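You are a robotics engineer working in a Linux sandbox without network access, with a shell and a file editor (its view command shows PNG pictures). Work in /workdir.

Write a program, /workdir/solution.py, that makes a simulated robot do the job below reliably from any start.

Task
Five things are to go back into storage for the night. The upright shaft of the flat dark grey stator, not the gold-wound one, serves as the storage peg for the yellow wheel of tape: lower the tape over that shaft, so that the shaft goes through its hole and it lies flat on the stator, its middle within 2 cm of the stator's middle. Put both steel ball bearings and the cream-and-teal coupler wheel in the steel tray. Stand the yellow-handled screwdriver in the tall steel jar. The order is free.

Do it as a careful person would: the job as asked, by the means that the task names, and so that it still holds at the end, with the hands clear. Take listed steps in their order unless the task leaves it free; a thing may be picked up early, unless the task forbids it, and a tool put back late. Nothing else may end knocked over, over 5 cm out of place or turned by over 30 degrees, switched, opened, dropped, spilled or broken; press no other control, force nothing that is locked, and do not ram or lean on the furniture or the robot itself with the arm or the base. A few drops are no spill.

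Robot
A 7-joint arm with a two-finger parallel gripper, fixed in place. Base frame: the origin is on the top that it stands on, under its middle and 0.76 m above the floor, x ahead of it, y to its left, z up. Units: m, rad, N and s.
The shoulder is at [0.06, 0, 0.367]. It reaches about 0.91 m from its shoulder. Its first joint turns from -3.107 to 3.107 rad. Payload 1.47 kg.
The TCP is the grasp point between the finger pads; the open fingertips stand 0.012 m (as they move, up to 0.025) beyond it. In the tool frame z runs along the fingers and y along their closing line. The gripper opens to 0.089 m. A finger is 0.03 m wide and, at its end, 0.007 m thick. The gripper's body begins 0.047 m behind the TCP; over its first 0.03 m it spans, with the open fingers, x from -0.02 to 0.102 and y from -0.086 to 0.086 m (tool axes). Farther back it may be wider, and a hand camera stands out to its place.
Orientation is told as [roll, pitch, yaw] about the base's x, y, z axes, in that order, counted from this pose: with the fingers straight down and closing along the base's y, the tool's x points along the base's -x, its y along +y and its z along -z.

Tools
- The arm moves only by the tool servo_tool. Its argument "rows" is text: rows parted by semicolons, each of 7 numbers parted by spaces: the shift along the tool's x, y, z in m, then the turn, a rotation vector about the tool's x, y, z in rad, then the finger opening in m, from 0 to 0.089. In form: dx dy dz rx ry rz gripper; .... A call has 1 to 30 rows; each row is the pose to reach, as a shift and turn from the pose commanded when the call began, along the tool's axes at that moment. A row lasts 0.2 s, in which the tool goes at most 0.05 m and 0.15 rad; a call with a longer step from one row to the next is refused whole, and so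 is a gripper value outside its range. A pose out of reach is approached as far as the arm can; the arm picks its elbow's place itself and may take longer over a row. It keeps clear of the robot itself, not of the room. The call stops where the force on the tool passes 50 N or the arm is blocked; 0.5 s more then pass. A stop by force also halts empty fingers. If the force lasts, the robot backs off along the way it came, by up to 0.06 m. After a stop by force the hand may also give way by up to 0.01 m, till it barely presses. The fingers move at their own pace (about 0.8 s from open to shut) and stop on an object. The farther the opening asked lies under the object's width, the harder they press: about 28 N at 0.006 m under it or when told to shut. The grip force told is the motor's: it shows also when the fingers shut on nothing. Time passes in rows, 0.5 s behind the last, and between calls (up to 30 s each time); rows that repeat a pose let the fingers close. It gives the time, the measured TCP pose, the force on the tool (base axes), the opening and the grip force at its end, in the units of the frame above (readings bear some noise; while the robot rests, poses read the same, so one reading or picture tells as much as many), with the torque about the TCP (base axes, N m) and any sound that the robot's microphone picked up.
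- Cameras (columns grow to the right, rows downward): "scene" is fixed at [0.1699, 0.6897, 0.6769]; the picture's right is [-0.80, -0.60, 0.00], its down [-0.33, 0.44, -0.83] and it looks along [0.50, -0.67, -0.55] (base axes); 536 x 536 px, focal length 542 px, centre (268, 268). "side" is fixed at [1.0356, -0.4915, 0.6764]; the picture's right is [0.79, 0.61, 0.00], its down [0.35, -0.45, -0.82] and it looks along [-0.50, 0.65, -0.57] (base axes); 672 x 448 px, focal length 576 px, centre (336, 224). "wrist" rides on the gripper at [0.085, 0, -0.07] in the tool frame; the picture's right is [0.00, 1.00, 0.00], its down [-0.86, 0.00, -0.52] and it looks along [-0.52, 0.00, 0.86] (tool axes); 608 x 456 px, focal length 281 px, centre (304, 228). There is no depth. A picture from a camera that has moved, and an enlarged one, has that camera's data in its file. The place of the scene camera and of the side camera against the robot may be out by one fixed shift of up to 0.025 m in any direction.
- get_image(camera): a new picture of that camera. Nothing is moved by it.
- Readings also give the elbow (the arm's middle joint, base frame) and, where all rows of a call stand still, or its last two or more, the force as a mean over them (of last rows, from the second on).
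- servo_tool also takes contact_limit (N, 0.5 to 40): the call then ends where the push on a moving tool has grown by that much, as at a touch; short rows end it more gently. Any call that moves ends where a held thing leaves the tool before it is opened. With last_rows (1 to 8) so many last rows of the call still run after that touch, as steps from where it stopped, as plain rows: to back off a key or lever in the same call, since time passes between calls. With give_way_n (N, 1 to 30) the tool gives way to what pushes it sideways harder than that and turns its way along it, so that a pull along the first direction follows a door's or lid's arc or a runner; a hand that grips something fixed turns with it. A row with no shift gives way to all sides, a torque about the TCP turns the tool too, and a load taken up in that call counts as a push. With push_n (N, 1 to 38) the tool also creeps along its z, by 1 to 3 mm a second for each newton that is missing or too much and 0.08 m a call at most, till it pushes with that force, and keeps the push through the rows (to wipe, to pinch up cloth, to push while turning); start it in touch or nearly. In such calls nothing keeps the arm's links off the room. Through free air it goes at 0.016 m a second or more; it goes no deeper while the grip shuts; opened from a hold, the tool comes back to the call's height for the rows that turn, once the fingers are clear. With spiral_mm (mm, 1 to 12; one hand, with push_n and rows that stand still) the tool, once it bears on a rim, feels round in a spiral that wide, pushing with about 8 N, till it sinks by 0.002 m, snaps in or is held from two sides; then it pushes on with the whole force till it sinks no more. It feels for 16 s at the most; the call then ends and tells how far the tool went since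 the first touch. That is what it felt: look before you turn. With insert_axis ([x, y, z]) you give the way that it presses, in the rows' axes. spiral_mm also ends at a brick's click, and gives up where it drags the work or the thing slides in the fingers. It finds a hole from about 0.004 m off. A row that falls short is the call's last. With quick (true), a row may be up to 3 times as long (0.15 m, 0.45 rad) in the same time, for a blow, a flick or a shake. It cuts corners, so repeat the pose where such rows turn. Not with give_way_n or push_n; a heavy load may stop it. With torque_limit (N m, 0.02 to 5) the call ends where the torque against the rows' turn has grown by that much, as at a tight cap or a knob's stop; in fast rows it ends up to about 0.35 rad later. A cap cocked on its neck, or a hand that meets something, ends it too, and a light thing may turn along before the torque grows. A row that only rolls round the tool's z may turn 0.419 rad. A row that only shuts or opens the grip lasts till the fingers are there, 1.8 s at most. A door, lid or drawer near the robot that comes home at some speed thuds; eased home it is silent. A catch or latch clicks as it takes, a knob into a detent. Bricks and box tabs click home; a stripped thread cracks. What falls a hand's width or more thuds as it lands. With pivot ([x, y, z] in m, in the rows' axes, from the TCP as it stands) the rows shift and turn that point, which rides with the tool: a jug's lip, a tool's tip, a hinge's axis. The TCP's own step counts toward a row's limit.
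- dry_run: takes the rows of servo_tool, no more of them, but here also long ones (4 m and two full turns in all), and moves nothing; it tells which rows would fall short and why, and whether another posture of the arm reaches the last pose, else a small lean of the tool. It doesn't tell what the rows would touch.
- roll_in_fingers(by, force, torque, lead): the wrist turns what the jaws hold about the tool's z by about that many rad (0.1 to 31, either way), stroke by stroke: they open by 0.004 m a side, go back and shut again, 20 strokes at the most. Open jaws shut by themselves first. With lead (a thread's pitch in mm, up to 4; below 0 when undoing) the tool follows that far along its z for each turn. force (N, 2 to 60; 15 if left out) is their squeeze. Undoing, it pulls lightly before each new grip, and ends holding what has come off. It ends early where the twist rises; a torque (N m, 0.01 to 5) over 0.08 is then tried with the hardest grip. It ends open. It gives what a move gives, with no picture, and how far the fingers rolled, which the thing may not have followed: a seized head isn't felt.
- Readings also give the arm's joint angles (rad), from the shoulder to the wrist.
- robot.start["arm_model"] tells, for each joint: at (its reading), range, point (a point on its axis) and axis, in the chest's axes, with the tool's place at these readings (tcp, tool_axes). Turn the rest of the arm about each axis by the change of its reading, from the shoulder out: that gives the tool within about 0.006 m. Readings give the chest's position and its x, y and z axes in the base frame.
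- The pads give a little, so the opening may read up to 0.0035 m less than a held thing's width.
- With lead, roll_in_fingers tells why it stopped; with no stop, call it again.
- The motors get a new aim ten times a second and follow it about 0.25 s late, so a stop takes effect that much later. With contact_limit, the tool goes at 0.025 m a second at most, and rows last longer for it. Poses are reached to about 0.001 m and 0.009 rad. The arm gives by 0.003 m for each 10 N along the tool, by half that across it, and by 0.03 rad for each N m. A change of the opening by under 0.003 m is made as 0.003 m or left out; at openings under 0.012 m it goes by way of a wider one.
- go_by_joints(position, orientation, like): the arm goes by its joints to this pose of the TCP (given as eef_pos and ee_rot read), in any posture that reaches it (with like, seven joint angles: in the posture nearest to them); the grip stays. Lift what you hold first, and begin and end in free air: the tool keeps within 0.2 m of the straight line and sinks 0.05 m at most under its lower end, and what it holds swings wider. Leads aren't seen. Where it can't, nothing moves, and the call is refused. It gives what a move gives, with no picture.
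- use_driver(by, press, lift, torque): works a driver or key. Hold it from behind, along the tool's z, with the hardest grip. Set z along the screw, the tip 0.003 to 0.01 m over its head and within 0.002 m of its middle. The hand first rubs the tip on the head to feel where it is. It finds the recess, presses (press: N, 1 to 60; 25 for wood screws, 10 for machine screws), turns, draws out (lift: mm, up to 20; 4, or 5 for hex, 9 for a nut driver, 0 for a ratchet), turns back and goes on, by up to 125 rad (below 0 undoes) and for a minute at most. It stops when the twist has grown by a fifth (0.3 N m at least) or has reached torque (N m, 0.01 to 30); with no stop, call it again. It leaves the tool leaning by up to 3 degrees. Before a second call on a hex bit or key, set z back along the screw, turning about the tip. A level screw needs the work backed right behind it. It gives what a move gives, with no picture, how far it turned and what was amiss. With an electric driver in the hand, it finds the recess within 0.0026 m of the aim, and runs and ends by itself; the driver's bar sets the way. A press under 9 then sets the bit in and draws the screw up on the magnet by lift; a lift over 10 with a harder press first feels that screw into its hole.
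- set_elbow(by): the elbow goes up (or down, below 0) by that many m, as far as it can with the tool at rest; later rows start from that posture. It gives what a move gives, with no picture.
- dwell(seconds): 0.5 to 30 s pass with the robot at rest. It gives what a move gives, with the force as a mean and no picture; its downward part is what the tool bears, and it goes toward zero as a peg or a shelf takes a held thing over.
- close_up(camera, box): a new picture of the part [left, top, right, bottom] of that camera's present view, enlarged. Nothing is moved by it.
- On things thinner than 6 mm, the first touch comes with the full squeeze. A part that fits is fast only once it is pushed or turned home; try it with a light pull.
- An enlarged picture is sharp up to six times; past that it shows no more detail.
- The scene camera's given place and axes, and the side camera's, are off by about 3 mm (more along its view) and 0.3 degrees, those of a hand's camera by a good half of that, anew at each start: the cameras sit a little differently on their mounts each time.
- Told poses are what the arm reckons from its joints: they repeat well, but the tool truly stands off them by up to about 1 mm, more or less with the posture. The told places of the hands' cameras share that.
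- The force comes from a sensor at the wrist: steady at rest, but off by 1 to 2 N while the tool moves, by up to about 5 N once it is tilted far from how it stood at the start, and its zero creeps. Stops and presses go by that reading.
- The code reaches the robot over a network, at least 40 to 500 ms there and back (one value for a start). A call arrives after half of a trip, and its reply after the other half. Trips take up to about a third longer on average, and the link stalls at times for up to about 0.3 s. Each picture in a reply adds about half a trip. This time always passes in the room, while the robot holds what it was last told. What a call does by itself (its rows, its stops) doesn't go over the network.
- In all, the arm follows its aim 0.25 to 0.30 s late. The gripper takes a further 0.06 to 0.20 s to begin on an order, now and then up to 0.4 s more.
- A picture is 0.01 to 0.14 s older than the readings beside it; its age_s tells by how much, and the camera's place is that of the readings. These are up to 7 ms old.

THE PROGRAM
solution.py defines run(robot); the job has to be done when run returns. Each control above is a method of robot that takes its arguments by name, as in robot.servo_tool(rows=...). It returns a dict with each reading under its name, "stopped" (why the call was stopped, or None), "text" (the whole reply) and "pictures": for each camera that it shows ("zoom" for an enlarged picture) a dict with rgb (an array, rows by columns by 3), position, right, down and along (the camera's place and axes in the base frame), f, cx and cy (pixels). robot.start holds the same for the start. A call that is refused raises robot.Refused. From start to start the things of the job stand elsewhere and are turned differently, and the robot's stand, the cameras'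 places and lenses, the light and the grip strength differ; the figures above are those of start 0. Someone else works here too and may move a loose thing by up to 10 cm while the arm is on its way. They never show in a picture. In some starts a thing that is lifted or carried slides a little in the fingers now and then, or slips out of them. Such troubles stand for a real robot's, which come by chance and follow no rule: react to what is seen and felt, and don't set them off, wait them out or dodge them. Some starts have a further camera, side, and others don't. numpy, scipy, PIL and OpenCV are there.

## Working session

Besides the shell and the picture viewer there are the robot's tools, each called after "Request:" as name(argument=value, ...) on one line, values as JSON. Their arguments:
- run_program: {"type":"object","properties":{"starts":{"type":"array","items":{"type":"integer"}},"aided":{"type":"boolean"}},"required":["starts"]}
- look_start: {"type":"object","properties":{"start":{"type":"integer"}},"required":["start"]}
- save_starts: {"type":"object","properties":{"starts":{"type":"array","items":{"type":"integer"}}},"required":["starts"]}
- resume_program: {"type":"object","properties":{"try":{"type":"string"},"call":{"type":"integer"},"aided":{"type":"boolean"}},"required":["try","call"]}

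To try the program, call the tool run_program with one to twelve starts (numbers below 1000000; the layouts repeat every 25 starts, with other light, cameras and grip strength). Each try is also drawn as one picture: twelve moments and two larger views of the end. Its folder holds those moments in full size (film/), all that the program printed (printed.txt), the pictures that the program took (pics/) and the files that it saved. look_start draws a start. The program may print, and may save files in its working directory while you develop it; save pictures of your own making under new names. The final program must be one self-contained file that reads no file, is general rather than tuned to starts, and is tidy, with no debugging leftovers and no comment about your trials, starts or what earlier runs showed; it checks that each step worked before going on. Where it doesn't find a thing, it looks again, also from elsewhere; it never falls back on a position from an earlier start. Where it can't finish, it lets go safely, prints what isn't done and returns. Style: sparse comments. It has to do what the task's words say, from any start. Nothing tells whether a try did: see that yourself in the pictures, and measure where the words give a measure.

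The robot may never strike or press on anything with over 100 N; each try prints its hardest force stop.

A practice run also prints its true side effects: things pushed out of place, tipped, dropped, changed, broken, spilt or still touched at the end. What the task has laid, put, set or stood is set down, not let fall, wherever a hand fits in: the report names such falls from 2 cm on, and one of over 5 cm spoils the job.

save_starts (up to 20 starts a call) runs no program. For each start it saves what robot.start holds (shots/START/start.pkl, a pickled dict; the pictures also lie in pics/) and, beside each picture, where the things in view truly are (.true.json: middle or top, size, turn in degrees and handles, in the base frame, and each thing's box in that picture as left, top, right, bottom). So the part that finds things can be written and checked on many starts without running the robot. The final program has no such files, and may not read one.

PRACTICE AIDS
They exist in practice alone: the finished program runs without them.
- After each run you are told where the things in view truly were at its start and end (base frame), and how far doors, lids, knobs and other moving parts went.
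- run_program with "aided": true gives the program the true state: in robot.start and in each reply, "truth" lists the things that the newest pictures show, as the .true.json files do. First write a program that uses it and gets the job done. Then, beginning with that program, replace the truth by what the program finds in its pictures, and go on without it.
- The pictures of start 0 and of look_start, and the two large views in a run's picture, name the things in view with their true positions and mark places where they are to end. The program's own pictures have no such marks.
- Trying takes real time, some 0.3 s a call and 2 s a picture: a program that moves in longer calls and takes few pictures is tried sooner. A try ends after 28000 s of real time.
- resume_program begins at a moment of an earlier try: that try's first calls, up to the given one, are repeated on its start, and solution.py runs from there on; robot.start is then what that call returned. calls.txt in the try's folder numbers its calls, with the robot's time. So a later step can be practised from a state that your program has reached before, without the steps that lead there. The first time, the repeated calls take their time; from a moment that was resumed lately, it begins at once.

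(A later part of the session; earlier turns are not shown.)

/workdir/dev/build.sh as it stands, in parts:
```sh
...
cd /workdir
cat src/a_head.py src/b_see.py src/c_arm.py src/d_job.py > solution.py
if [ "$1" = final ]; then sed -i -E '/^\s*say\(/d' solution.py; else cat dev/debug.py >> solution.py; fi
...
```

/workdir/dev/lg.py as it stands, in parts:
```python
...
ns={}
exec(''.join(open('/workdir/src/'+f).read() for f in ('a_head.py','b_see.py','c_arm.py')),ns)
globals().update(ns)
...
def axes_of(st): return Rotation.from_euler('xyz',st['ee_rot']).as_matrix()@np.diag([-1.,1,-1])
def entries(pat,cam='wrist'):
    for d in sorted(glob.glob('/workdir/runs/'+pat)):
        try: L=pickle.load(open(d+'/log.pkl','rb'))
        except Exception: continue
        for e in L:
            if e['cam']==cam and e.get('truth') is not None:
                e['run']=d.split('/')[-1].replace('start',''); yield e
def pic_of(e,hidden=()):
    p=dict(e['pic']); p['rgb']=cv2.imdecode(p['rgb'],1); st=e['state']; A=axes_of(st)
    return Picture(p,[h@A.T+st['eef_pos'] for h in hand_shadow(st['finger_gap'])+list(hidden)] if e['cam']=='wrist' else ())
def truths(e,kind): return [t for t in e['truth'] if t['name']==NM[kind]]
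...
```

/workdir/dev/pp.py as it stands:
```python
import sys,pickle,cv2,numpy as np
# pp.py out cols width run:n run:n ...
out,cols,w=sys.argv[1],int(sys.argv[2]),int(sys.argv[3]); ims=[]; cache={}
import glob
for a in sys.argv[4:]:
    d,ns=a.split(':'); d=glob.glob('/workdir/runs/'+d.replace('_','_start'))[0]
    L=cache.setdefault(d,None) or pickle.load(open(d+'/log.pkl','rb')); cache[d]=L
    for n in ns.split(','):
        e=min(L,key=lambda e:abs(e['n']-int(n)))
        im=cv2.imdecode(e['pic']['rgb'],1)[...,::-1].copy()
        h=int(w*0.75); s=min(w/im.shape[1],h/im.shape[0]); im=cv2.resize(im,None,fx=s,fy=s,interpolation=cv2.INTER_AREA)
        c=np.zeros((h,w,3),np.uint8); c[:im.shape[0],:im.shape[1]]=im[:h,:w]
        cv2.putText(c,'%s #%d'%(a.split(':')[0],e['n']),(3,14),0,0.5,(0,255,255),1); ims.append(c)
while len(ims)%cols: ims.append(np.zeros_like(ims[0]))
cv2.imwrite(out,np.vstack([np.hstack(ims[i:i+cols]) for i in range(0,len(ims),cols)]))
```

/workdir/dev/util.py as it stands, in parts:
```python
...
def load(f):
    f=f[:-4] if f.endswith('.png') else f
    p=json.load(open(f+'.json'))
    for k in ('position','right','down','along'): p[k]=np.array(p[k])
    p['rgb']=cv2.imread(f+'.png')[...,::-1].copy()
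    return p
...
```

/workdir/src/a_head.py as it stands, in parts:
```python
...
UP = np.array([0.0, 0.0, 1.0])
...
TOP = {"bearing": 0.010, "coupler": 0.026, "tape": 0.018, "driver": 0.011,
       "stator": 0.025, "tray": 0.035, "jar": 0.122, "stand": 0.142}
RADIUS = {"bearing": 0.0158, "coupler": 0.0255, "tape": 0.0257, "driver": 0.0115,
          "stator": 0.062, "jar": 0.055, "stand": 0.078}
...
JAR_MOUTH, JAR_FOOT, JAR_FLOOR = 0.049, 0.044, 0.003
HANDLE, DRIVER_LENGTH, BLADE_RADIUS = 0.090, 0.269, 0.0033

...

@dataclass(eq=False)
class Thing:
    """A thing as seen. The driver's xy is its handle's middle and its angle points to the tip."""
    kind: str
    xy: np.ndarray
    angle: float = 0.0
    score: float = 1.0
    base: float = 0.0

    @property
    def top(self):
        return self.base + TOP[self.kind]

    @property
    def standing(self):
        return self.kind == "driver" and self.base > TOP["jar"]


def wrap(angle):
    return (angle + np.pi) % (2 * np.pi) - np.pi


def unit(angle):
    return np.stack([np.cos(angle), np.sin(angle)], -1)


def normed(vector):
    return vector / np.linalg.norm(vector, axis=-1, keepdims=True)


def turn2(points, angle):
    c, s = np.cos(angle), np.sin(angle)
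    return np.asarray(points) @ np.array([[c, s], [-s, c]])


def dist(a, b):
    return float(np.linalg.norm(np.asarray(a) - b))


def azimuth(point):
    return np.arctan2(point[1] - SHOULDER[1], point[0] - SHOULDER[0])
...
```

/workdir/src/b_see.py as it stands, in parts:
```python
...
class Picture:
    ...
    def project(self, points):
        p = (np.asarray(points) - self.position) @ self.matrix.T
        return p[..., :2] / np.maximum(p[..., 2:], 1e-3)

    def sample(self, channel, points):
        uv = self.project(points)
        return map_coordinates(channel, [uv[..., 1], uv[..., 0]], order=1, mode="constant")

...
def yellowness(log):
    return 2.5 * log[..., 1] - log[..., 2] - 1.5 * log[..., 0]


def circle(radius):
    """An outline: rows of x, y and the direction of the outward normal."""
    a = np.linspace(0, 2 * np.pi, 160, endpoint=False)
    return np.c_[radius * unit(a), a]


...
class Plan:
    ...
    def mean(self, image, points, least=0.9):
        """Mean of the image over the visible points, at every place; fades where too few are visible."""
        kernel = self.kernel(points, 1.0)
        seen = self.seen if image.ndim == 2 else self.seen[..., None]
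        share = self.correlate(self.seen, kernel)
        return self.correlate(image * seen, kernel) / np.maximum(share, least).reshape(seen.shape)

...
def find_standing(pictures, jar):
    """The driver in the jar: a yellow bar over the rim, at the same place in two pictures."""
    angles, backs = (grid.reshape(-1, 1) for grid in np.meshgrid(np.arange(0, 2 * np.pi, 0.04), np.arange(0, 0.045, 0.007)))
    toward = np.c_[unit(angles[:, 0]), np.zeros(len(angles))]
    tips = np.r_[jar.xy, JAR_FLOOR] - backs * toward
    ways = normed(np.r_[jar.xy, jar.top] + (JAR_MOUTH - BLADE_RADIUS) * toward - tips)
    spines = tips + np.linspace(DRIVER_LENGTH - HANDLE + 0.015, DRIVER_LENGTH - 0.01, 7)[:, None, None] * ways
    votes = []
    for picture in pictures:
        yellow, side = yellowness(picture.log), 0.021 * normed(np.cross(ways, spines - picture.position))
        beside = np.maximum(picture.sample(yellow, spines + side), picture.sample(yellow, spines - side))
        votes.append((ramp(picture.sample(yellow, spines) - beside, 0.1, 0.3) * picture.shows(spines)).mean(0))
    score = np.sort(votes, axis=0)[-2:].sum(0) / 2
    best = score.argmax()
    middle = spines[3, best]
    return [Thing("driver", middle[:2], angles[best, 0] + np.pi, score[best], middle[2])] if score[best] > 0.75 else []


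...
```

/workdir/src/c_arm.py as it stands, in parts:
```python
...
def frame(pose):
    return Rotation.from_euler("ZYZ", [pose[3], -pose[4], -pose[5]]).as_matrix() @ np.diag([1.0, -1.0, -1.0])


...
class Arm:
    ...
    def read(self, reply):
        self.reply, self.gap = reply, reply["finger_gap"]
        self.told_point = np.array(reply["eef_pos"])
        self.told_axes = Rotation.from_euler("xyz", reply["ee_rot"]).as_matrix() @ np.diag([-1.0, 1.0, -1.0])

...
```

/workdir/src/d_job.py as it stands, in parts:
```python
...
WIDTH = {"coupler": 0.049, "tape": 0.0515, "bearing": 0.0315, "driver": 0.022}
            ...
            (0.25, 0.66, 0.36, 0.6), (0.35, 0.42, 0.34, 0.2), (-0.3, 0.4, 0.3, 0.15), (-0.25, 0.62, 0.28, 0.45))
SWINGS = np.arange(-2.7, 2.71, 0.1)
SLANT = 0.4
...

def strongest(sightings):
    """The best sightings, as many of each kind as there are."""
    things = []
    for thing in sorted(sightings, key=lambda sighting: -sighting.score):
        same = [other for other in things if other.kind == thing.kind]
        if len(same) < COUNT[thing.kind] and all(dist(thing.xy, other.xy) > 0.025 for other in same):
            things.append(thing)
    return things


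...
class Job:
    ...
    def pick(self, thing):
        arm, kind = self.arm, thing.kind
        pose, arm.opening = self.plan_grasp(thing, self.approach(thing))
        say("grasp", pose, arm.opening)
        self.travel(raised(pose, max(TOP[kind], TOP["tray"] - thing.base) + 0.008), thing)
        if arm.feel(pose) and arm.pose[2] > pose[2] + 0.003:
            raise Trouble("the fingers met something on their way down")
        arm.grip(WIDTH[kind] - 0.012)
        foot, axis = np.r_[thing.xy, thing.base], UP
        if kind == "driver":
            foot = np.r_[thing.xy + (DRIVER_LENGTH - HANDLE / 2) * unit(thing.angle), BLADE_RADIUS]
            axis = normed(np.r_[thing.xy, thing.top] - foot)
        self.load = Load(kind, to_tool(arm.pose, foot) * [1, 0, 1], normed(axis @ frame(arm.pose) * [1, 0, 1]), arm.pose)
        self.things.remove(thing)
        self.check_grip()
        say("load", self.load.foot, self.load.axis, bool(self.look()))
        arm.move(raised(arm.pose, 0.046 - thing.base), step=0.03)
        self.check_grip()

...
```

Request:
run_program(starts=[1,2,7], aided=true)

```text
start 1: the program ran to its end; ended at 336 s after 183 calls; force stops 0; side effects: none; picture: runs/011_start1/film.png
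truly, at the start (base frame, m): insulating tape roll middle [0.657, 0.151, 0.009], turned -172.0 degrees; half-stripped stator middle [0.49, 0.284, 0.013], turned 8.0 degrees; ball bearing middle [0.56, 0.085, 0.005], turned -15.0 degrees; steel parts tray middle [0.753, 0.003, 0.018], turned 97.0 degrees; ball bearing middle [0.488, 0.16, 0.005], turned -80.0 degrees; mixer coupler middle [0.541, -0.049, 0.013], turned -163.0 degrees; yellow screwdriver middle [0.333, 0.036, 0.008], turned 70.0 degrees; steel mixer jar middle [0.837, 0.182, 0.061], turned -169.0 degrees; blue pipe stand middle [0.685, 0.338, 0.048], turned 0.0 degrees; test probe middle [0.366, 0.168, 0.003], turned 90.0 degrees; test probe middle [0.373, 0.188, 0.003], turned 90.0 degrees
truly, at the end (base frame, m): insulating tape roll middle [0.492, 0.285, 0.034], turned -147.0 degrees; half-stripped stator middle [0.49, 0.284, 0.013], turned 8.0 degrees; ball bearing middle [0.747, 0.033, 0.009], turned -45.0 degrees; steel parts tray middle [0.753, 0.003, 0.018], turned 97.0 degrees; ball bearing middle [0.785, -0.012, 0.009], turned -77.0 degrees; mixer coupler middle [0.701, -0.015, 0.017], turned -159.0 degrees; yellow screwdriver middle [0.837, 0.141, 0.113], turned 62.0 degrees; steel mixer jar middle [0.837, 0.182, 0.061], turned -169.0 degrees; blue pipe stand middle [0.685, 0.338, 0.048], turned 0.0 degrees; 128 mm rewound stator middle [0.685, 0.344, 0.131], turned 0.0 degrees; rotor shell middle [0.685, 0.344, 0.12], turned 0.0 degrees; blue motor shaft middle [0.549, 0.415, 0.077], turned to -0.0 degrees (shut 0.0, open 360.0); stator shaft middle [0.49, 0.284, 0.046], slid to 0.0 (shut 0.0, open 0.01); marker cap middle [0.598, 0.291, 0.006], turned -45.0 degrees; corrugated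 card pad middle [0.756, 0.246, 0.002], turned 0.0 degrees; brown motor shaft middle [0.666, 0.535, 0.08], turned to -0.0 degrees (shut 0.0, open 360.0)
truly, parts that move: stator shaft slides from 0 (shut) to 10 (open) mm: 0 at the start, 0 to 0 on the way, 0 at the end; blue motor shaft turns from 0 (shut) to 360 (open) degrees: -0 at the start, -0 to -0 on the way, -0 at the end; brown motor shaft turns from 0 (shut) to 360 (open) degrees: -0 at the start, -0 to -0 on the way, -0 at the end
TROUBLE bearing stopped in row 6: the held thing left the tool; the commanded pose is now the measured one True
TROUBLE driver stopped in row 1: the held thing left the tool; the commanded pose is now the measured one True
TROUBLE driver stopped in row 2: the held thing left the tool; the commanded pose is now the measured one True

start 2: the program ran to its end; ended at 199 s after 113 calls; force stops 0; side effects: none; picture: runs/011_start2/film.png
truly, at the start (base frame, m): insulating tape roll middle [0.726, 0.201, 0.009], turned -160.0 degrees; half-stripped stator middle [0.598, 0.187, 0.013], turned 93.0 degrees; ball bearing middle [0.371, 0.154, 0.005], turned -41.0 degrees; steel parts tray middle [0.839, -0.028, 0.018], turned 108.0 degrees; ball bearing middle [0.466, 0.129, 0.005], turned -78.0 degrees; mixer coupler middle [0.624, 0.043, 0.013], turned -172.0 degrees; yellow screwdriver middle [0.433, 0.036, 0.008], turned 70.0 degrees; steel mixer jar middle [0.84, 0.148, 0.062], turned 0.0 degrees; blue pipe stand middle [0.785, 0.338, 0.048], turned 0.0 degrees; 130 mm rewound stator middle [0.384, 0.58, 0.338], turned 0.0 degrees; 130 mm burnt stator middle [0.384, 0.58, 0.312], turned 46.0 degrees; 130 mm old stator middle [0.383,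 0.581, 0.287], turned 10.0 degrees; 130 mm old stator middle [0.383, 0.58, 0.262], turned -133.0 degrees; split pin packet middle [0.5, 0.574, 0.278], turned 20.0 degrees; 110 mm eight-pole stator middle [0.248, 0.563, 0.289], turned 0.0 degrees; 130 mm burnt stator middle [0.382, 0.58, 0.237], turned 94.0 degrees
truly, at the end (base frame, m): insulating tape roll middle [0.599, 0.184, 0.034], turned -167.0 degrees; half-stripped stator middle [0.598, 0.187, 0.013], turned 93.0 degrees; ball bearing middle [0.846, -0.007, 0.009], turned -53.0 degrees; steel parts tray middle [0.839, -0.028, 0.018], turned 108.0 degrees; ball bearing middle [0.833, -0.063, 0.009], turned -157.0 degrees; mixer coupler middle [0.779, -0.031, 0.017], turned -160.0 degrees; yellow screwdriver middle [0.834, 0.106, 0.114], turned 83.0 degrees; steel mixer jar middle [0.84, 0.148, 0.062], turned 0.0 degrees; blue pipe stand middle [0.785, 0.338, 0.048], turned 0.0 degrees; stator shaft middle [0.598, 0.187, 0.046], slid to -0.0 (shut 0.0, open 0.01); test probe middle [0.466, 0.168, 0.003], turned 90.0 degrees; test probe middle [0.473, 0.188, 0.003], turned 90.0 degrees; test lead middle [0.41, 0.288, 0.028]; test lead middle [0.419, 0.298, 0.03]; slot paper offcut middle [0.341, 0.268, 0.0], its own corners [[0.33, 0.248, 0.0], [0.362, 0.276, 0.0], [0.351, 0.288, 0.0], [0.32, 0.26, 0.0]], 100% lying open; sound bar power key middle [0.323, 0.341, 0.05], slid to -0.0 (shut 0.0, open 0.002)
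truly, parts that move: stator shaft slides from 0 (shut) to 10 (open) mm: 0 at the start, 0 to 0 on the way, -0 at the end; sound bar power key slides from 0 (shut) to 2 (open) mm: -0 at the start, -0 to -0 on the way, -0 at the end; blue motor shaft turns from 0 (shut) to 360 (open) degrees: -0 at the start, -0 to -0 on the way, -0 at the end
TROUBLE tape stopped in row 2: the held thing left the tool; the commanded pose is now the measured one True

start 7: the program ran to its end; ended at 456 s after 217 calls; force stops 0; side effects: none; picture: runs/011_start7/film.png
truly, at the start (base frame, m): insulating tape roll middle [0.732, 0.211, 0.009], turned 163.0 degrees; half-stripped stator middle [0.591, 0.252, 0.013], turned 84.0 degrees; ball bearing middle [0.362, 0.213, 0.005], turned 148.0 degrees; steel parts tray middle [0.825, -0.041, 0.018], turned -94.0 degrees; ball bearing middle [0.633, -0.042, 0.005], turned 67.0 degrees; mixer coupler middle [0.727, 0.122, 0.013], turned -62.0 degrees; yellow screwdriver middle [0.433, 0.036, 0.008], turned 70.0 degrees; steel mixer jar middle [0.924, 0.165, 0.061], turned 66.0 degrees; blue pipe stand middle [0.86, 0.342, 0.049], turned 89.0 degrees
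truly, at the end (base frame, m): insulating tape roll middle [0.593, 0.252, 0.034], turned 144.0 degrees; half-stripped stator middle [0.591, 0.252, 0.013], turned 84.0 degrees; ball bearing middle [0.37, 0.201, 0.005], turned 145.0 degrees; steel parts tray middle [0.825, -0.041, 0.018], turned -94.0 degrees; ball bearing middle [0.822, -0.024, 0.009], turned 73.0 degrees; mixer coupler middle [0.764, -0.051, 0.017], turned -55.0 degrees; yellow screwdriver middle [0.922, 0.125, 0.113], turned 93.0 degrees; steel mixer jar middle [0.924, 0.165, 0.061], turned 66.0 degrees; blue pipe stand middle [0.86, 0.342, 0.049], turned 89.0 degrees; 128 mm rewound stator middle [0.854, 0.343, 0.132], turned 89.0 degrees; rotor shell middle [0.854, 0.343, 0.121], turned 89.0 degrees; stator shaft middle [0.591, 0.252, 0.046], slid to 0.0 (shut 0.0, open 0.01); corrugated card pad middle [0.856, 0.246, 0.001], turned 0.0 degrees; marker cap middle [0.698, 0.291, 0.006], turned -45.0 degrees
truly, parts that move: stator shaft slides from 0 (shut) to 10 (open) mm: 0 at the start, 0 to 0 on the way, 0 at the end; blue motor shaft turns from 0 (shut) to 360 (open) degrees: -0 at the start, -0 to -0 on the way, -0 at the end; sound bar power key slides from 0 (shut) to 2 (open) mm: -0 at the start, -0 to -0 on the way, -0 at the end
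Not done: a ball bearing was not seen at its place at the tray.
TROUBLE tape it is not in the fingers True
TROUBLE bearing there is no free spot in the tray True
TROUBLE bearing there is no free spot in the tray True
TROUBLE bearing there is no free spot in the tray True
TROUBLE bearing there is no free spot in the tray True
TROUBLE bearing there is no free spot in the tray True
TROUBLE bearing there is no free spot in the tray True
```

```bash
cd /workdir; cat > dev/tr.py <<'E'
import sys,pickle,glob,numpy as np
from scipy.spatial.transform import Rotation
# prints how the true places changed along a try; held things in the tool frame
for pat in sys.argv[1:]:
  for d in sorted(glob.glob('/workdir/runs/'+pat.replace('_','_start'))):
    L=pickle.load(open(d+'/log.pkl','rb')); last={}
    print(d.split('/')[-1])
    for e in L:
        st=e['state']; A=Rotation.from_euler('xyz',st['ee_rot']).as_matrix()@np.diag([-1.,1,-1])
        for t in e['truth'] or []:
            nm=t['name']; p=np.array(t['centre'])
            if any(w in nm for w in ('clipping','offcut','test ','cable')): continue
            prev=last.setdefault(nm,[])
            loc=(p-st['eef_pos'])@A
            held=e['cam']=='wrist' and st['finger_gap']<0.06 and abs(loc[1])<0.012 and np.linalg.norm(loc)<(0.13 if 'screwd' in nm else 0.04) and nm.split()[-1] in ('bearing','coupler','roll','screwdriver')
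            if held: print('  #%d'%e['n'],nm[-7:],'HELD',(loc*1000).round().astype(int).tolist(),'tilt',t.get('tilt'),'z',p[2]); continue
            if not prev or (nm=='ball bearing' and len(prev)<2 and np.linalg.norm(p-prev[0])>0.03 and e['n']<12): prev.append(p); continue
            if min(np.linalg.norm(p-q) for q in prev)>0.0025:
                print('  #%d'%e['n'],nm[-7:],p.round(3).tolist(),'yaw',t.get('yaw'),'tilt',t.get('tilt'))
                prev.append(p)
E
python3 dev/tr.py 011_1 011_2; python3 dev/tr.py 011_7 | head -20; for s in 1 2 7; do grep -B3 "TROUBLE.*\(left\|fingers\)" runs/011_start$s/log.txt | grep servo | cut -c1-200| sed 's/ q \[[^]]*\]//'; done
```

```text
011_start1
  #14 coupler HELD [0, 0, 19] tilt 0 z 0.013
  #17 coupler HELD [0, -1, 20] tilt 0 z 0.057
  #22 coupler [0.701, -0.015, 0.017] yaw -159.0 tilt 0
  #32 pe roll HELD [0, -1, 21] tilt 0 z 0.009
  #35 pe roll HELD [0, -1, 21] tilt 0 z 0.085
  #41 pe roll [0.492, 0.285, 0.034] yaw -147.0 tilt 0
  #55 bearing HELD [-1, 0, 22] tilt 0 z 0.005
  #58 bearing [0.55, 0.13, 0.005] yaw -72.0 tilt 0
  #76 bearing HELD [2, 1, 22] tilt 0 z 0.005
  #79 bearing HELD [2, 1, 22] tilt 0 z 0.05
  #84 bearing [0.747, 0.033, 0.009] yaw -45.0 tilt 0
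  #98 bearing HELD [0, 0, 22] tilt 0 z 0.005
  #101 bearing HELD [0, 0, 22] tilt 6 z 0.052
  #106 bearing [0.785, -0.012, 0.009] yaw -77.0 tilt 0
  #120 wdriver HELD [-83, 0, 58] tilt 92 z 0.008
  #123 wdriver HELD [-61, 3, 102] tilt 92 z 0.008
  #127 wdriver [0.336, 0.032, 0.008] yaw 70.0 tilt 92
  #141 wdriver HELD [-81, 0, 60] tilt 92 z 0.008
  #143 wdriver HELD [-61, -1, 101] tilt 92 z 0.008
  #147 wdriver [0.339, 0.031, 0.008] yaw 71.0 tilt 92
  #161 wdriver HELD [-81, -1, 59] tilt 92 z 0.008
  #164 wdriver HELD [-81, -1, 63] tilt 152 z 0.151
  #167 wdriver HELD [-81, 1, 62] tilt 160 z 0.267
  #175 wdriver [0.837, 0.141, 0.113] yaw 62.0 tilt 143
011_start2
  #14 coupler HELD [0, 0, 19] tilt 0 z 0.013
  #17 coupler HELD [0, 0, 19] tilt 6 z 0.062
  #22 coupler [0.779, -0.031, 0.017] yaw -160.0 tilt 0
  #30 pe roll HELD [-1, 0, 23] tilt 0 z 0.009
  #32 pe roll [0.719, 0.207, 0.009] yaw -169.0 tilt 0
  #46 pe roll HELD [-1, 0, 25] tilt 0 z 0.009
  #49 pe roll HELD [0, 1, 26] tilt 0 z 0.086
  #55 pe roll [0.599, 0.184, 0.034] yaw -167.0 tilt 0
  #63 bearing HELD [3, 0, 22] tilt 0 z 0.005
  #66 bearing HELD [2, 0, 23] tilt 23 z 0.057
  #71 bearing [0.846, -0.007, 0.009] yaw -53.0 tilt 0
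  #79 bearing HELD [2, 0, 22] tilt 0 z 0.005
  #82 bearing HELD [2, 0, 22] tilt 23 z 0.057
  #87 bearing [0.833, -0.063, 0.009] yaw -157.0 tilt 0
  #95 wdriver HELD [-81, 1, 59] tilt 92 z 0.008
  #98 wdriver HELD [-81, 0, 59] tilt 149 z 0.155
  #101 wdriver HELD [-80, 0, 59] tilt 161 z 0.269
  #109 wdriver [0.834, 0.106, 0.114] yaw 83.0 tilt 141
011_start7
  #14 coupler HELD [-2, 0, 20] tilt 0 z 0.013
  #17 coupler HELD [-2, 0, 20] tilt 6 z 0.061
  #22 coupler [0.764, -0.051, 0.017] yaw -55.0 tilt 0
  #30 pe roll [0.787, 0.182, 0.009] yaw 144.0 tilt 0
  #44 pe roll HELD [-2, 0, 23] tilt 0 z 0.009
  #47 pe roll HELD [-2, -1, 24] tilt 0 z 0.085
  #53 pe roll [0.593, 0.252, 0.034] yaw 144.0 tilt 0
  #61 bearing HELD [-2, 0, 22] tilt 0 z 0.005
  #64 bearing HELD [-1, -1, 21] tilt 17 z 0.055
  #69 bearing [0.822, -0.024, 0.009] yaw 73.0 tilt 0
  #81 bearing HELD [-2, 0, 21] tilt 0 z 0.005
  #83 bearing HELD [-2, 0, 21] tilt 0 z 0.051
  #99 bearing HELD [-2, 0, 22] tilt 0 z 0.005
  #101 bearing HELD [-1, 0, 22] tilt 0 z 0.05
  #107 bearing [0.365, 0.208, 0.005] yaw 146.0 tilt 0
  #117 wdriver HELD [-83, 1, 60] tilt 92 z 0.008
  #120 wdriver HELD [-82, 1, 60] tilt 150 z 0.155
  #123 wdriver HELD [-82, 0, 60] tilt 160 z 0.269
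  #131 wdriver [0.922, 0.125, 0.113] yaw 93.0 tilt 143
 #57 servo t 107.6000 [0.6045 0.1055 0.0725] F [0.3000 0.3000 0.0000] gap 0.0195 0N ez 0.54 stopped in row 6: the held thing left the tool; the commanded pose 
 #121 servo t 215.2000 [0.4261 0.0027 0.0764] F [-0.3000 -0.4000 -0.1000] gap 0.0231 1N ez 0.60 
 #122 servo t 215.8000 [0.4268 0.0029 0.0788] F [-0.1000 0.2000 0.2000] gap 0.0099 0N ez 0.60 stopped in row 1: the held thing left the tool; the commanded pose
 #142 servo t 252.4000 [0.4285 -0.0012 0.0768] F [0.0000 -0.4000 0.4000] gap 0.0099 0N ez 0.60 stopped in row 2: the held thing left the tool; the commanded pos
 #31 servo t 64.5000 [0.7217 0.1978 0.0775] F [0.5000 0.3000 0.1000] gap 0.0395 0N ez 0.48 stopped in row 2: the held thing left the tool; the commanded pose is
 #28 servo t 69.5000 [0.7322 0.2104 0.0301] F [-0.3000 -0.2000 -0.1000] gap 0.0716 0N ez 0.42 
 #29 servo t 71.0000 [0.7322 0.2103 0.0302] F [-0.2000 0.0000 0.0000] gap 0.0396 0N ez 0.42 
```

```bash
cd /workdir; python3 dev/pp.py v/a.png 4 456 011_1:161,164,167,175 011_7:117,120,123,131 011_2:98,101,49,66; grep -A22 "^jar poses" runs/011_start7/log.txt | cut -c1-190 | sed -E 's/F \[[^]]*\] gap [^ ]* //' | head -14; grep "^see \(tray\|stator\|jar\)" runs/011_start*/log.txt | cut -d: -f2
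```

```text
jar poses [[0.7771, 0.1357, 0.3623, 0.187, 0.6, 0.0] [0.9032, 0.0831, 0.3623, 0.1445, 1.1644, 0.3826]] [0.9035, 0.1031, 0.2233, 0.1445, 1.1644, 0.3826] [0.903, 0.0718, 0.2003, 0.2379, 1.2126
 #122 servo t 243.6000 [0.9025 0.0826 0.3626] 26N q [-0.1, 0.9, 0.2, 1.1, -1.0, -0.1, 1.2] ez 0.50 
 #123 get_image wrist 
entry True
 #124 servo t 251.0000 [0.9030 0.0998 0.2526] 26N q [0.2, 1.2, -0.4, 1.1, -0.7, -0.3, 1.3] ez 0.44 
 #125 servo t 252.1000 [0.9034 0.0995 0.2514] 26N q [0.2, 1.2, -0.4, 1.1, -0.7, -0.4, 1.3] ez 0.44 
 #126 servo t 255.2000 [0.9035 0.1029 0.2241] 26N q [0.2, 1.2, -0.4, 1.0, -0.6, -0.4, 1.3] ez 0.42 stopped in row 11: the force on the tool changed by as 
touch True 0.0008
 #127 servo t 257.6000 [0.9020 0.0708 0.2007] 26N q [0.0, 1.3, -0.2, 0.9, -0.7, -0.5, 1.4] ez 0.39 
 #128 servo t 259.1000 [0.9024 0.0710 0.2016] 0N q [0.0, 1.3, -0.2, 0.9, -0.7, -0.5, 1.4] ez 0.39 
 #129 servo t 261.1000 [0.8298 0.0533 0.2294] 0N q [0.2, 1.0, -0.4, 1.5, -0.5, -0.8, 1.3] ez 0.48 
 #130 servo t 264.3000 [0.7804 0.1641 0.3399] 0N q [-0.4, 0.7, 0.8, 1.5, -0.9, 0.5, 0.6] ez 0.57 
 #131 get_image wrist 
 #132 servo t 267.3000 [0.6246 0.1292 0.3391] 0N q [-1.1, 0.2, 1.3, 2.2, -0.5, 0.4, 0.4] ez 0.65 
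see tray(0.7552,0.0042 a0.12 s1.03 b0.000) [tray(0.7579,0.0034 a0.10 s0.69 b0.000)]
see stator(0.4924,0.2828 a0.00 s0.97 b0.000) [stator(0.4921,0.2849 a0.00 s1.00 b0.000)]
see tray(0.7524,0.0022 a0.10 s1.03 b0.000) [tray(0.7537,0.0112 a0.13 s0.95 b0.000)]
see tray(0.7524,0.0021 a0.10 s1.03 b0.000) [tray(0.7511,0.0036 a0.12 s1.00 b0.000)]
see jar(0.8385,0.1808 a0.00 s0.97 b0.000) [jar(0.8364,0.1804 a0.00 s0.94 b0.000)]
see tray(0.8374,-0.0264 a0.31 s1.02 b0.000) [tray(0.8395,-0.0289 a0.31 s0.71 b0.000)]
see stator(0.5952,0.1831 a0.00 s1.01 b0.000) [stator(0.5970,0.1848 a0.00 s1.04 b0.000)]
see tray(0.8375,-0.0264 a0.31 s1.02 b0.000) [tray(0.8365,-0.0292 a0.32 s0.95 b0.000)]
see tray(0.8377,-0.0262 a0.31 s1.02 b0.000) [tray(0.8335,-0.0305 a0.31 s0.98 b0.000)]
see jar(0.8375,0.1420 a0.00 s0.94 b0.000) [jar(0.8375,0.1425 a0.00 s0.91 b0.000)]
see tray(0.8246,-0.0411 a3.07 s1.03 b0.000) [tray(0.8265,-0.0421 a3.08 s0.73 b0.000)]
see stator(0.5939,0.2502 a0.00 s0.98 b0.000) [stator(0.5937,0.2518 a0.00 s1.00 b0.000)]
see tray(0.8246,-0.0412 a3.07 s1.03 b0.000) [tray(0.8253,-0.0415 a3.07 s1.00 b0.000)]
see jar(0.9245,0.1636 a0.00 s0.94 b0.000) [jar(0.9238,0.1632 a0.00 s0.96 b0.000)]
```

View /workdir/v/a.png

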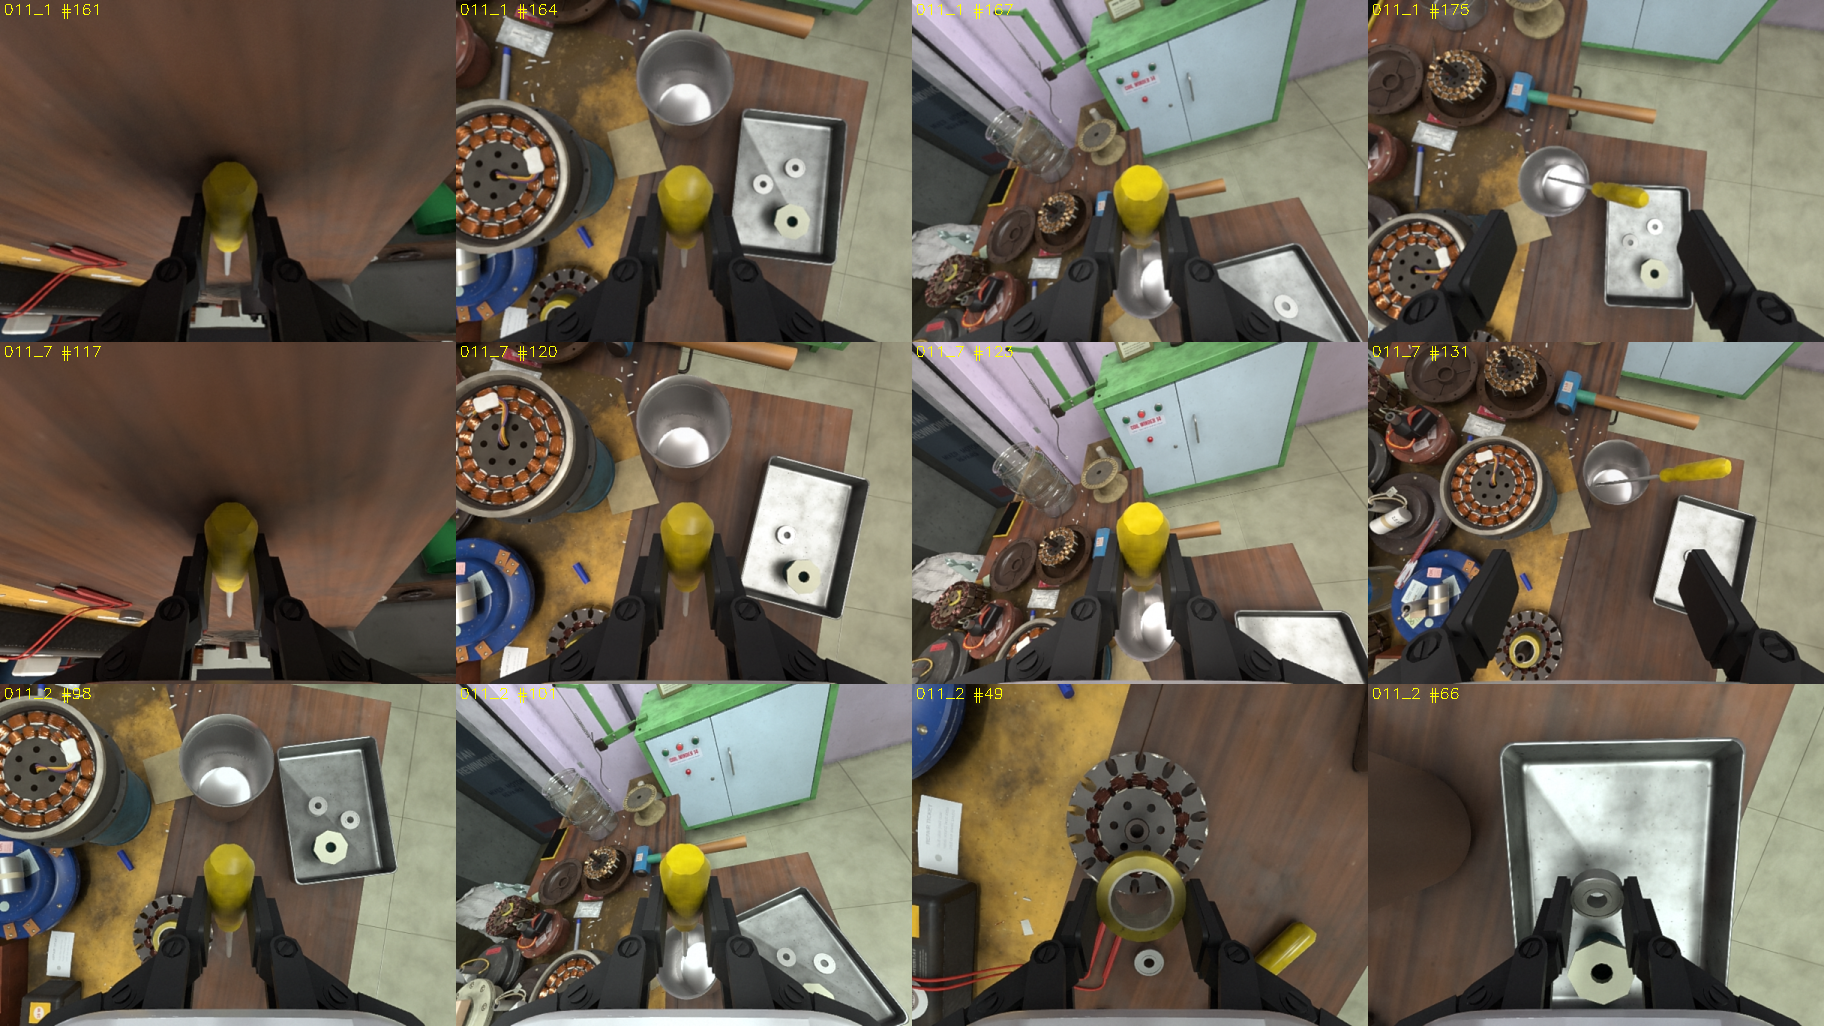

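```bash
cd /workdir/dev; cat > t3.py <<'E'
from lg import *
want={'011_1':(32,35,161,164,167),'011_7':(47,120),'011_2':(49,),'008_3':(33,)}
a=[];b=[]
for e in entries('0[01][18]*'):
    if e['n'] in want.get(e['run'],()):
        P=pic_of(e); y=yellowness(P.log); crop=(slice(190,390),slice(214,394))
        a.append(np.clip((np.exp(P.log)-12)*1.3,0,255).astype(np.uint8)[crop][...,::-1])
        b.append(cv2.cvtColor(np.clip(y*120+40,0,255).astype(np.uint8)[crop],cv2.COLOR_GRAY2BGR))
cv2.imwrite('/workdir/v/a.png',cv2.resize(np.vstack([np.hstack(a),np.hstack(b)]),None,fx=1.2,fy=1.2))
E
python3 t3.py
```

```text
(no output)
```

View /workdir/v/a.png

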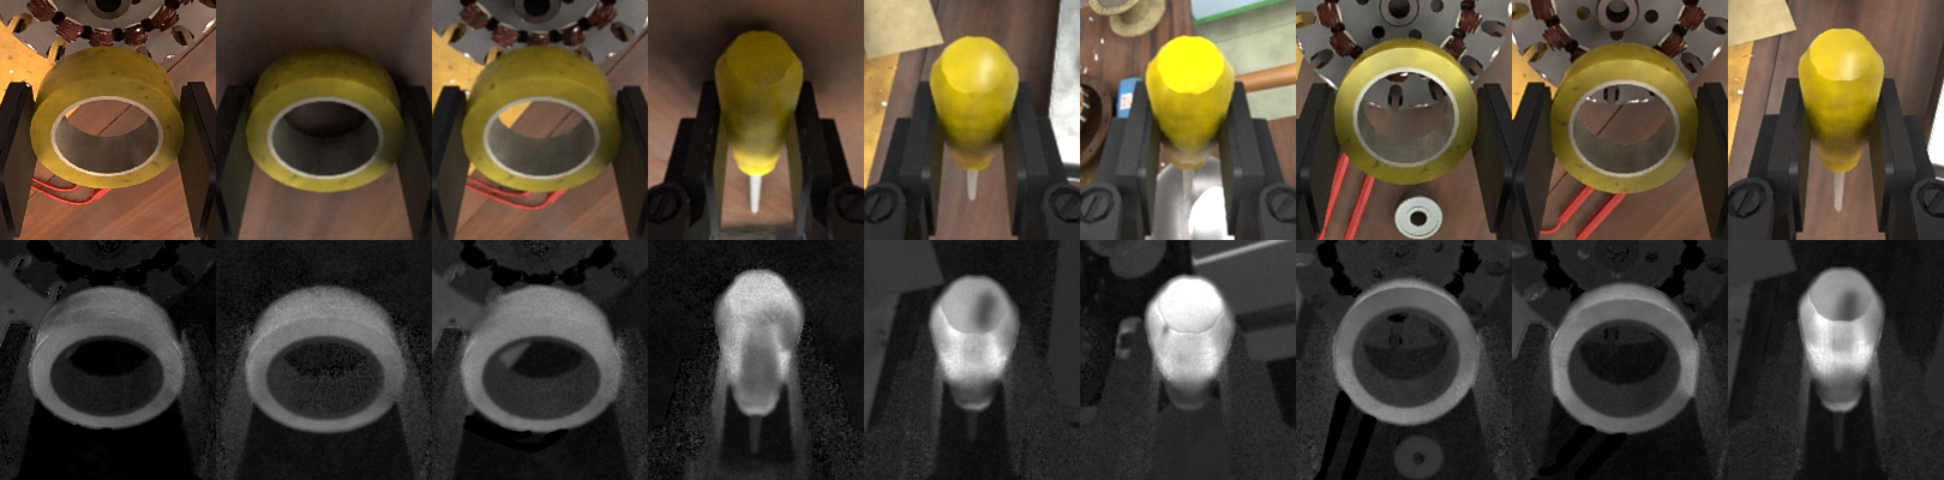

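```bash
cd /workdir; python3 - <<'E'
def sub(f,a,b,n=1):
    s=open(f).read(); assert a in s,(f,a); open(f,'w').write(s.replace(a,b) if n==0 else s.replace(a,b,n))
D='src/d_job.py'
s=open(D).read()
i,j=s.index('@dataclass\nclass Load'),s.index('def strongest')
new='''@dataclass
class Load:
    """A thing in the fingers: its foot (the driver's tip) and the way up from there, in the tool frame."""
    kind: str
    foot: np.ndarray
    axis: np.ndarray
    taken_at: np.ndarray

    def spokes(self, count):
        across = np.array([0.0, 1.0, 0.0])
        return unit(np.arange(count) * 2 * np.pi / count) @ [across, np.cross(across, self.axis)]

    def parts(self):
        """Points round each convex part."""
        if self.kind == "driver":
            shapes = ((BLADE_RADIUS, np.linspace(0, NECK, 16)), (RADIUS["driver"], np.linspace(NECK, DRIVER_LENGTH, 6)))
        else:
            shapes = ((RADIUS[self.kind], (0, TOP[self.kind])),)
        return [np.concatenate([self.foot + height * self.axis + radius * self.spokes(12) for height in heights])
                for radius, heights in shapes]

    def outline(self, eye):
        """Points on the border of its yellow as seen from the eye, and the directions that lead out of it."""
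        points, normals = [], []
        for height, radius, end in YELLOW_RIMS[self.kind]:
            middle, spokes = self.foot + height * self.axis, self.spokes(28)
            if end:
                face_seen = end * (eye - middle) @ self.axis > 0
                spokes = spokes[(spokes @ (eye - middle) < 0) == face_seen]
            points.append(middle + radius * spokes)
            normals.append(normed(spokes + end * self.axis) if end else -spokes)
        return np.concatenate(points), np.concatenate(normals)

    def fit(self, picture, point, axes):
        """Follow a slide or a swivel between the fingers by fitting the outline to the hand camera's picture."""
        yellow = cv2.GaussianBlur(yellowness(picture.log), (0, 0), 1.0)
        for shift, swivel, gap in ((0.012, 0.5, 0.0015), (0.003, 0.1, 0.0008), (0.001, 0.03, 0.0005)):
            pivot = self.foot + HELD_AT[self.kind] * self.axis
            points, normals = self.outline((picture.position - point) @ axes)
            steps = np.linspace(-shift, shift, 13)
            moves = np.array([(x, 0, z) for x in steps for z in steps])
            options = []
            for angle in np.linspace(-swivel, swivel, 21):
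                turn = Rotation.from_rotvec([0, angle, 0])
                inner, outer = (picture.sample(yellow, (turn.apply(points + side * normals - pivot) + pivot + moves[:, None]) @ axes.T + point)
                                for side in (-gap, gap))
                score = np.tanh((inner - outer) / 0.3).mean(1) - 4 * np.linalg.norm(moves, axis=1) - 0.1 * abs(angle)
                options.append((score.max(), turn, moves[score.argmax()]))
            score, turn, move = max(options, key=lambda option: option[0])
            self.foot, self.axis = turn.apply(self.foot - pivot) + pivot + move, turn.apply(self.axis)
        return score


'''
open(D,'w').write(s[:i]+new+s[j:])
sub(D,'SWINGS =','''# Circles that bound the yellow of a held thing: height, radius, and the end that they close (0 for the hole).
YELLOW_RIMS = {"tape": ((0.0, 0.0257, -1), (0.018, 0.0257, 1), (0.018, 0.0187, 0)),
               "driver": ((0.269, 0.0078, 1), (0.26, 0.0112, 1), (0.183, 0.0088, -1))}
HELD_AT = {"tape": 0.012, "driver": 0.224}
SWINGS =''')
sub('src/a_head.py','HANDLE, DRIVER_LENGTH, BLADE_RADIUS = 0.090, 0.269, 0.0033','DRIVER_LENGTH, NECK, HANDLE_MIDDLE, BLADE_RADIUS = 0.269, 0.179, 0.224, 0.0033')
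sub(D,'(DRIVER_LENGTH - HANDLE / 2)','HANDLE_MIDDLE',0)
sub('src/b_see.py','DRIVER_LENGTH - HANDLE + 0.015','NECK + 0.015')
E
sed -i "s/'c_arm.py'))/'c_arm.py','d_job.py'))/; s/^ns={}/ns={'say':lambda *a:None,'__name__':'lg'}/" dev/lg.py
cat > dev/t4.py <<'E'
from lg import *
import time
rng=np.random.default_rng(0); ims=[]
for e in entries(sys.argv[1]):
    st=e['state']; A=axes_of(st); p0=np.array(st['eef_pos'])
    for kind in ('tape','driver'):
        for t in truths(e,kind):
            loc=(np.array(t['centre'])-p0)@A
            if abs(st['finger_gap']-WIDTH[kind])>0.002 or abs(loc[1])>0.012 or np.linalg.norm(loc)>(0.13 if kind=='driver' else 0.04): continue
            if kind=='tape':
                ax=UP@A*[1,0,1]; ax=normed(ax); foot=loc*[1,0,1]-0.009*ax
            else:
                ti,ya=np.radians(t['tilt']),np.radians(t['yaw']+90); ax=-np.r_[np.sin(ti)*unit(ya),np.cos(ti)]@A
                if abs(ax[1])>0.2:
                    ax=normed(np.array([0,0,0.017])-loc*[1,0,1])
                ax=normed(ax*[1,0,1]); foot=loc*[1,0,1]-0.1345*ax
            P=pic_of(e); out=[]
            for k in range(3):
                L=Load(kind,foot.copy(),ax.copy(),None)
                if k:
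                    R=Rotation.from_rotvec([0,rng.uniform(-.35,.35),0]); pv=foot+HELD_AT[kind]*ax
                    L.foot=R.apply(foot-pv)+pv+rng.uniform(-.007,.007,3)*[1,0,1]; L.axis=R.apply(ax)
                t0=time.time(); sc=L.fit(P,p0,A); dt=time.time()-t0
                d=(L.foot-foot); u=np.cross([0,1,0],ax)
                out.append('%.2f al%5.1f ac%5.1f a%5.1f'%(sc,d@ax*1000,d@u*1000,np.degrees(L.axis@u)))
                if k==0:
                    im=np.clip((np.exp(P.log)-12)*1.3,0,255).astype(np.uint8)[...,::-1].copy(); im=cv2.resize(im,None,fx=2,fy=2)
                    for q in P.project(L.outline((P.position-p0)@A)[0]@A.T+p0): cv2.circle(im,tuple((q*2+0.5).astype(int).tolist()),1,(255,0,0),-1)
                    if kind=='driver': cv2.circle(im,tuple((P.project(L.foot@A.T+p0)*2+.5).astype(int).tolist()),2,(0,0,255),-1); ims.append(im[380:780,500:716])
            print(e['run'],e['n'],kind,' | '.join(out))
print(dt)
cv2.imwrite('/workdir/v/a.png',np.hstack(ims[-9:]))
E
cd dev; python3 t4.py '011*'
```

```text
011_1 32 tape 0.65 al  4.7 ac -2.3 a -1.1 | 0.65 al  4.8 ac -2.4 a -1.0 | 0.65 al  4.8 ac -2.3 a -0.8
011_1 35 tape 0.67 al  4.2 ac -2.1 a -1.9 | 0.67 al  4.5 ac -2.6 a -1.7 | 0.67 al  4.4 ac -2.4 a -1.7
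011_1 120 driver 0.73 al -0.8 ac  6.5 a -1.2 | 0.73 al -0.2 ac  5.8 a -1.0 | 0.71 al -4.1 ac 10.2 a -2.6
011_1 141 driver 0.75 al -0.8 ac  8.5 a -1.8 | 0.75 al -0.8 ac  8.4 a -1.7 | 0.78 al  6.9 ac  0.2 a  1.3
011_1 161 driver 0.75 al  5.0 ac  1.3 a  0.9 | 0.75 al  3.0 ac  3.0 a  0.2 | 0.74 al  8.4 ac -2.5 a  2.3
011_1 164 driver 0.67 al -1.1 ac  7.8 a -1.8 | 0.69 al  3.2 ac  3.7 a -0.2 | 0.70 al  3.8 ac  3.0 a  0.0
011_1 167 driver 0.72 al  5.5 ac-25.3 a  5.4 | 0.72 al  6.5 ac-26.3 a  5.7 | 0.43 al 27.8 ac-114.9 a 26.1
011_2 30 tape 0.41 al -4.8 ac  4.3 a -0.6 | 0.41 al -4.5 ac  4.1 a -0.3 | 0.41 al -4.7 ac  4.3 a -1.0
011_2 46 tape 0.33 al -2.7 ac  1.5 a  0.6 | 0.33 al -3.0 ac  1.6 a  0.5 | 0.33 al -2.7 ac  1.5 a  0.9
011_2 49 tape 0.42 al -1.1 ac  1.0 a  5.7 | 0.42 al -1.3 ac  1.1 a  5.6 | 0.42 al -1.3 ac  1.1 a  5.4
011_2 95 driver 0.46 al -3.6 ac -2.6 a  0.5 | 0.48 al -6.6 ac  2.0 a -1.1 | 0.50 al-10.3 ac  6.1 a -2.7
011_2 98 driver 0.47 al -5.6 ac-46.1 a  9.1 | 0.46 al -4.4 ac-48.3 a  9.7 | 0.47 al -5.5 ac-46.1 a  9.1
011_2 101 driver 0.43 al -4.7 ac-36.6 a  6.1 | 0.48 al -9.8 ac-36.3 a  5.4 | 0.48 al -9.6 ac-36.5 a  5.4
011_7 44 tape 0.40 al -1.4 ac  0.4 a -1.7 | 0.40 al -1.6 ac  0.5 a -1.9 | 0.40 al -1.5 ac  0.3 a -1.2
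011_7 47 tape 0.60 al  2.6 ac -2.0 a -1.1 | 0.59 al  2.8 ac -2.3 a -0.5 | 0.60 al  2.7 ac -2.2 a -0.7
011_7 117 driver 0.73 al  7.6 ac -2.3 a  1.5 | 0.68 al  1.7 ac  3.6 a -0.8 | 0.72 al  5.9 ac -1.0 a  0.9
011_7 120 driver 0.52 al  5.4 ac -3.9 a  1.5 | 0.53 al -0.8 ac  3.3 a -1.1 | 0.53 al  0.1 ac  2.3 a -0.8
011_7 123 driver 0.71 al  5.0 ac-36.6 a  7.3 | 0.71 al  6.9 ac-37.8 a  7.8 | 0.71 al  7.3 ac-37.8 a  7.8
0.04752302169799805
```

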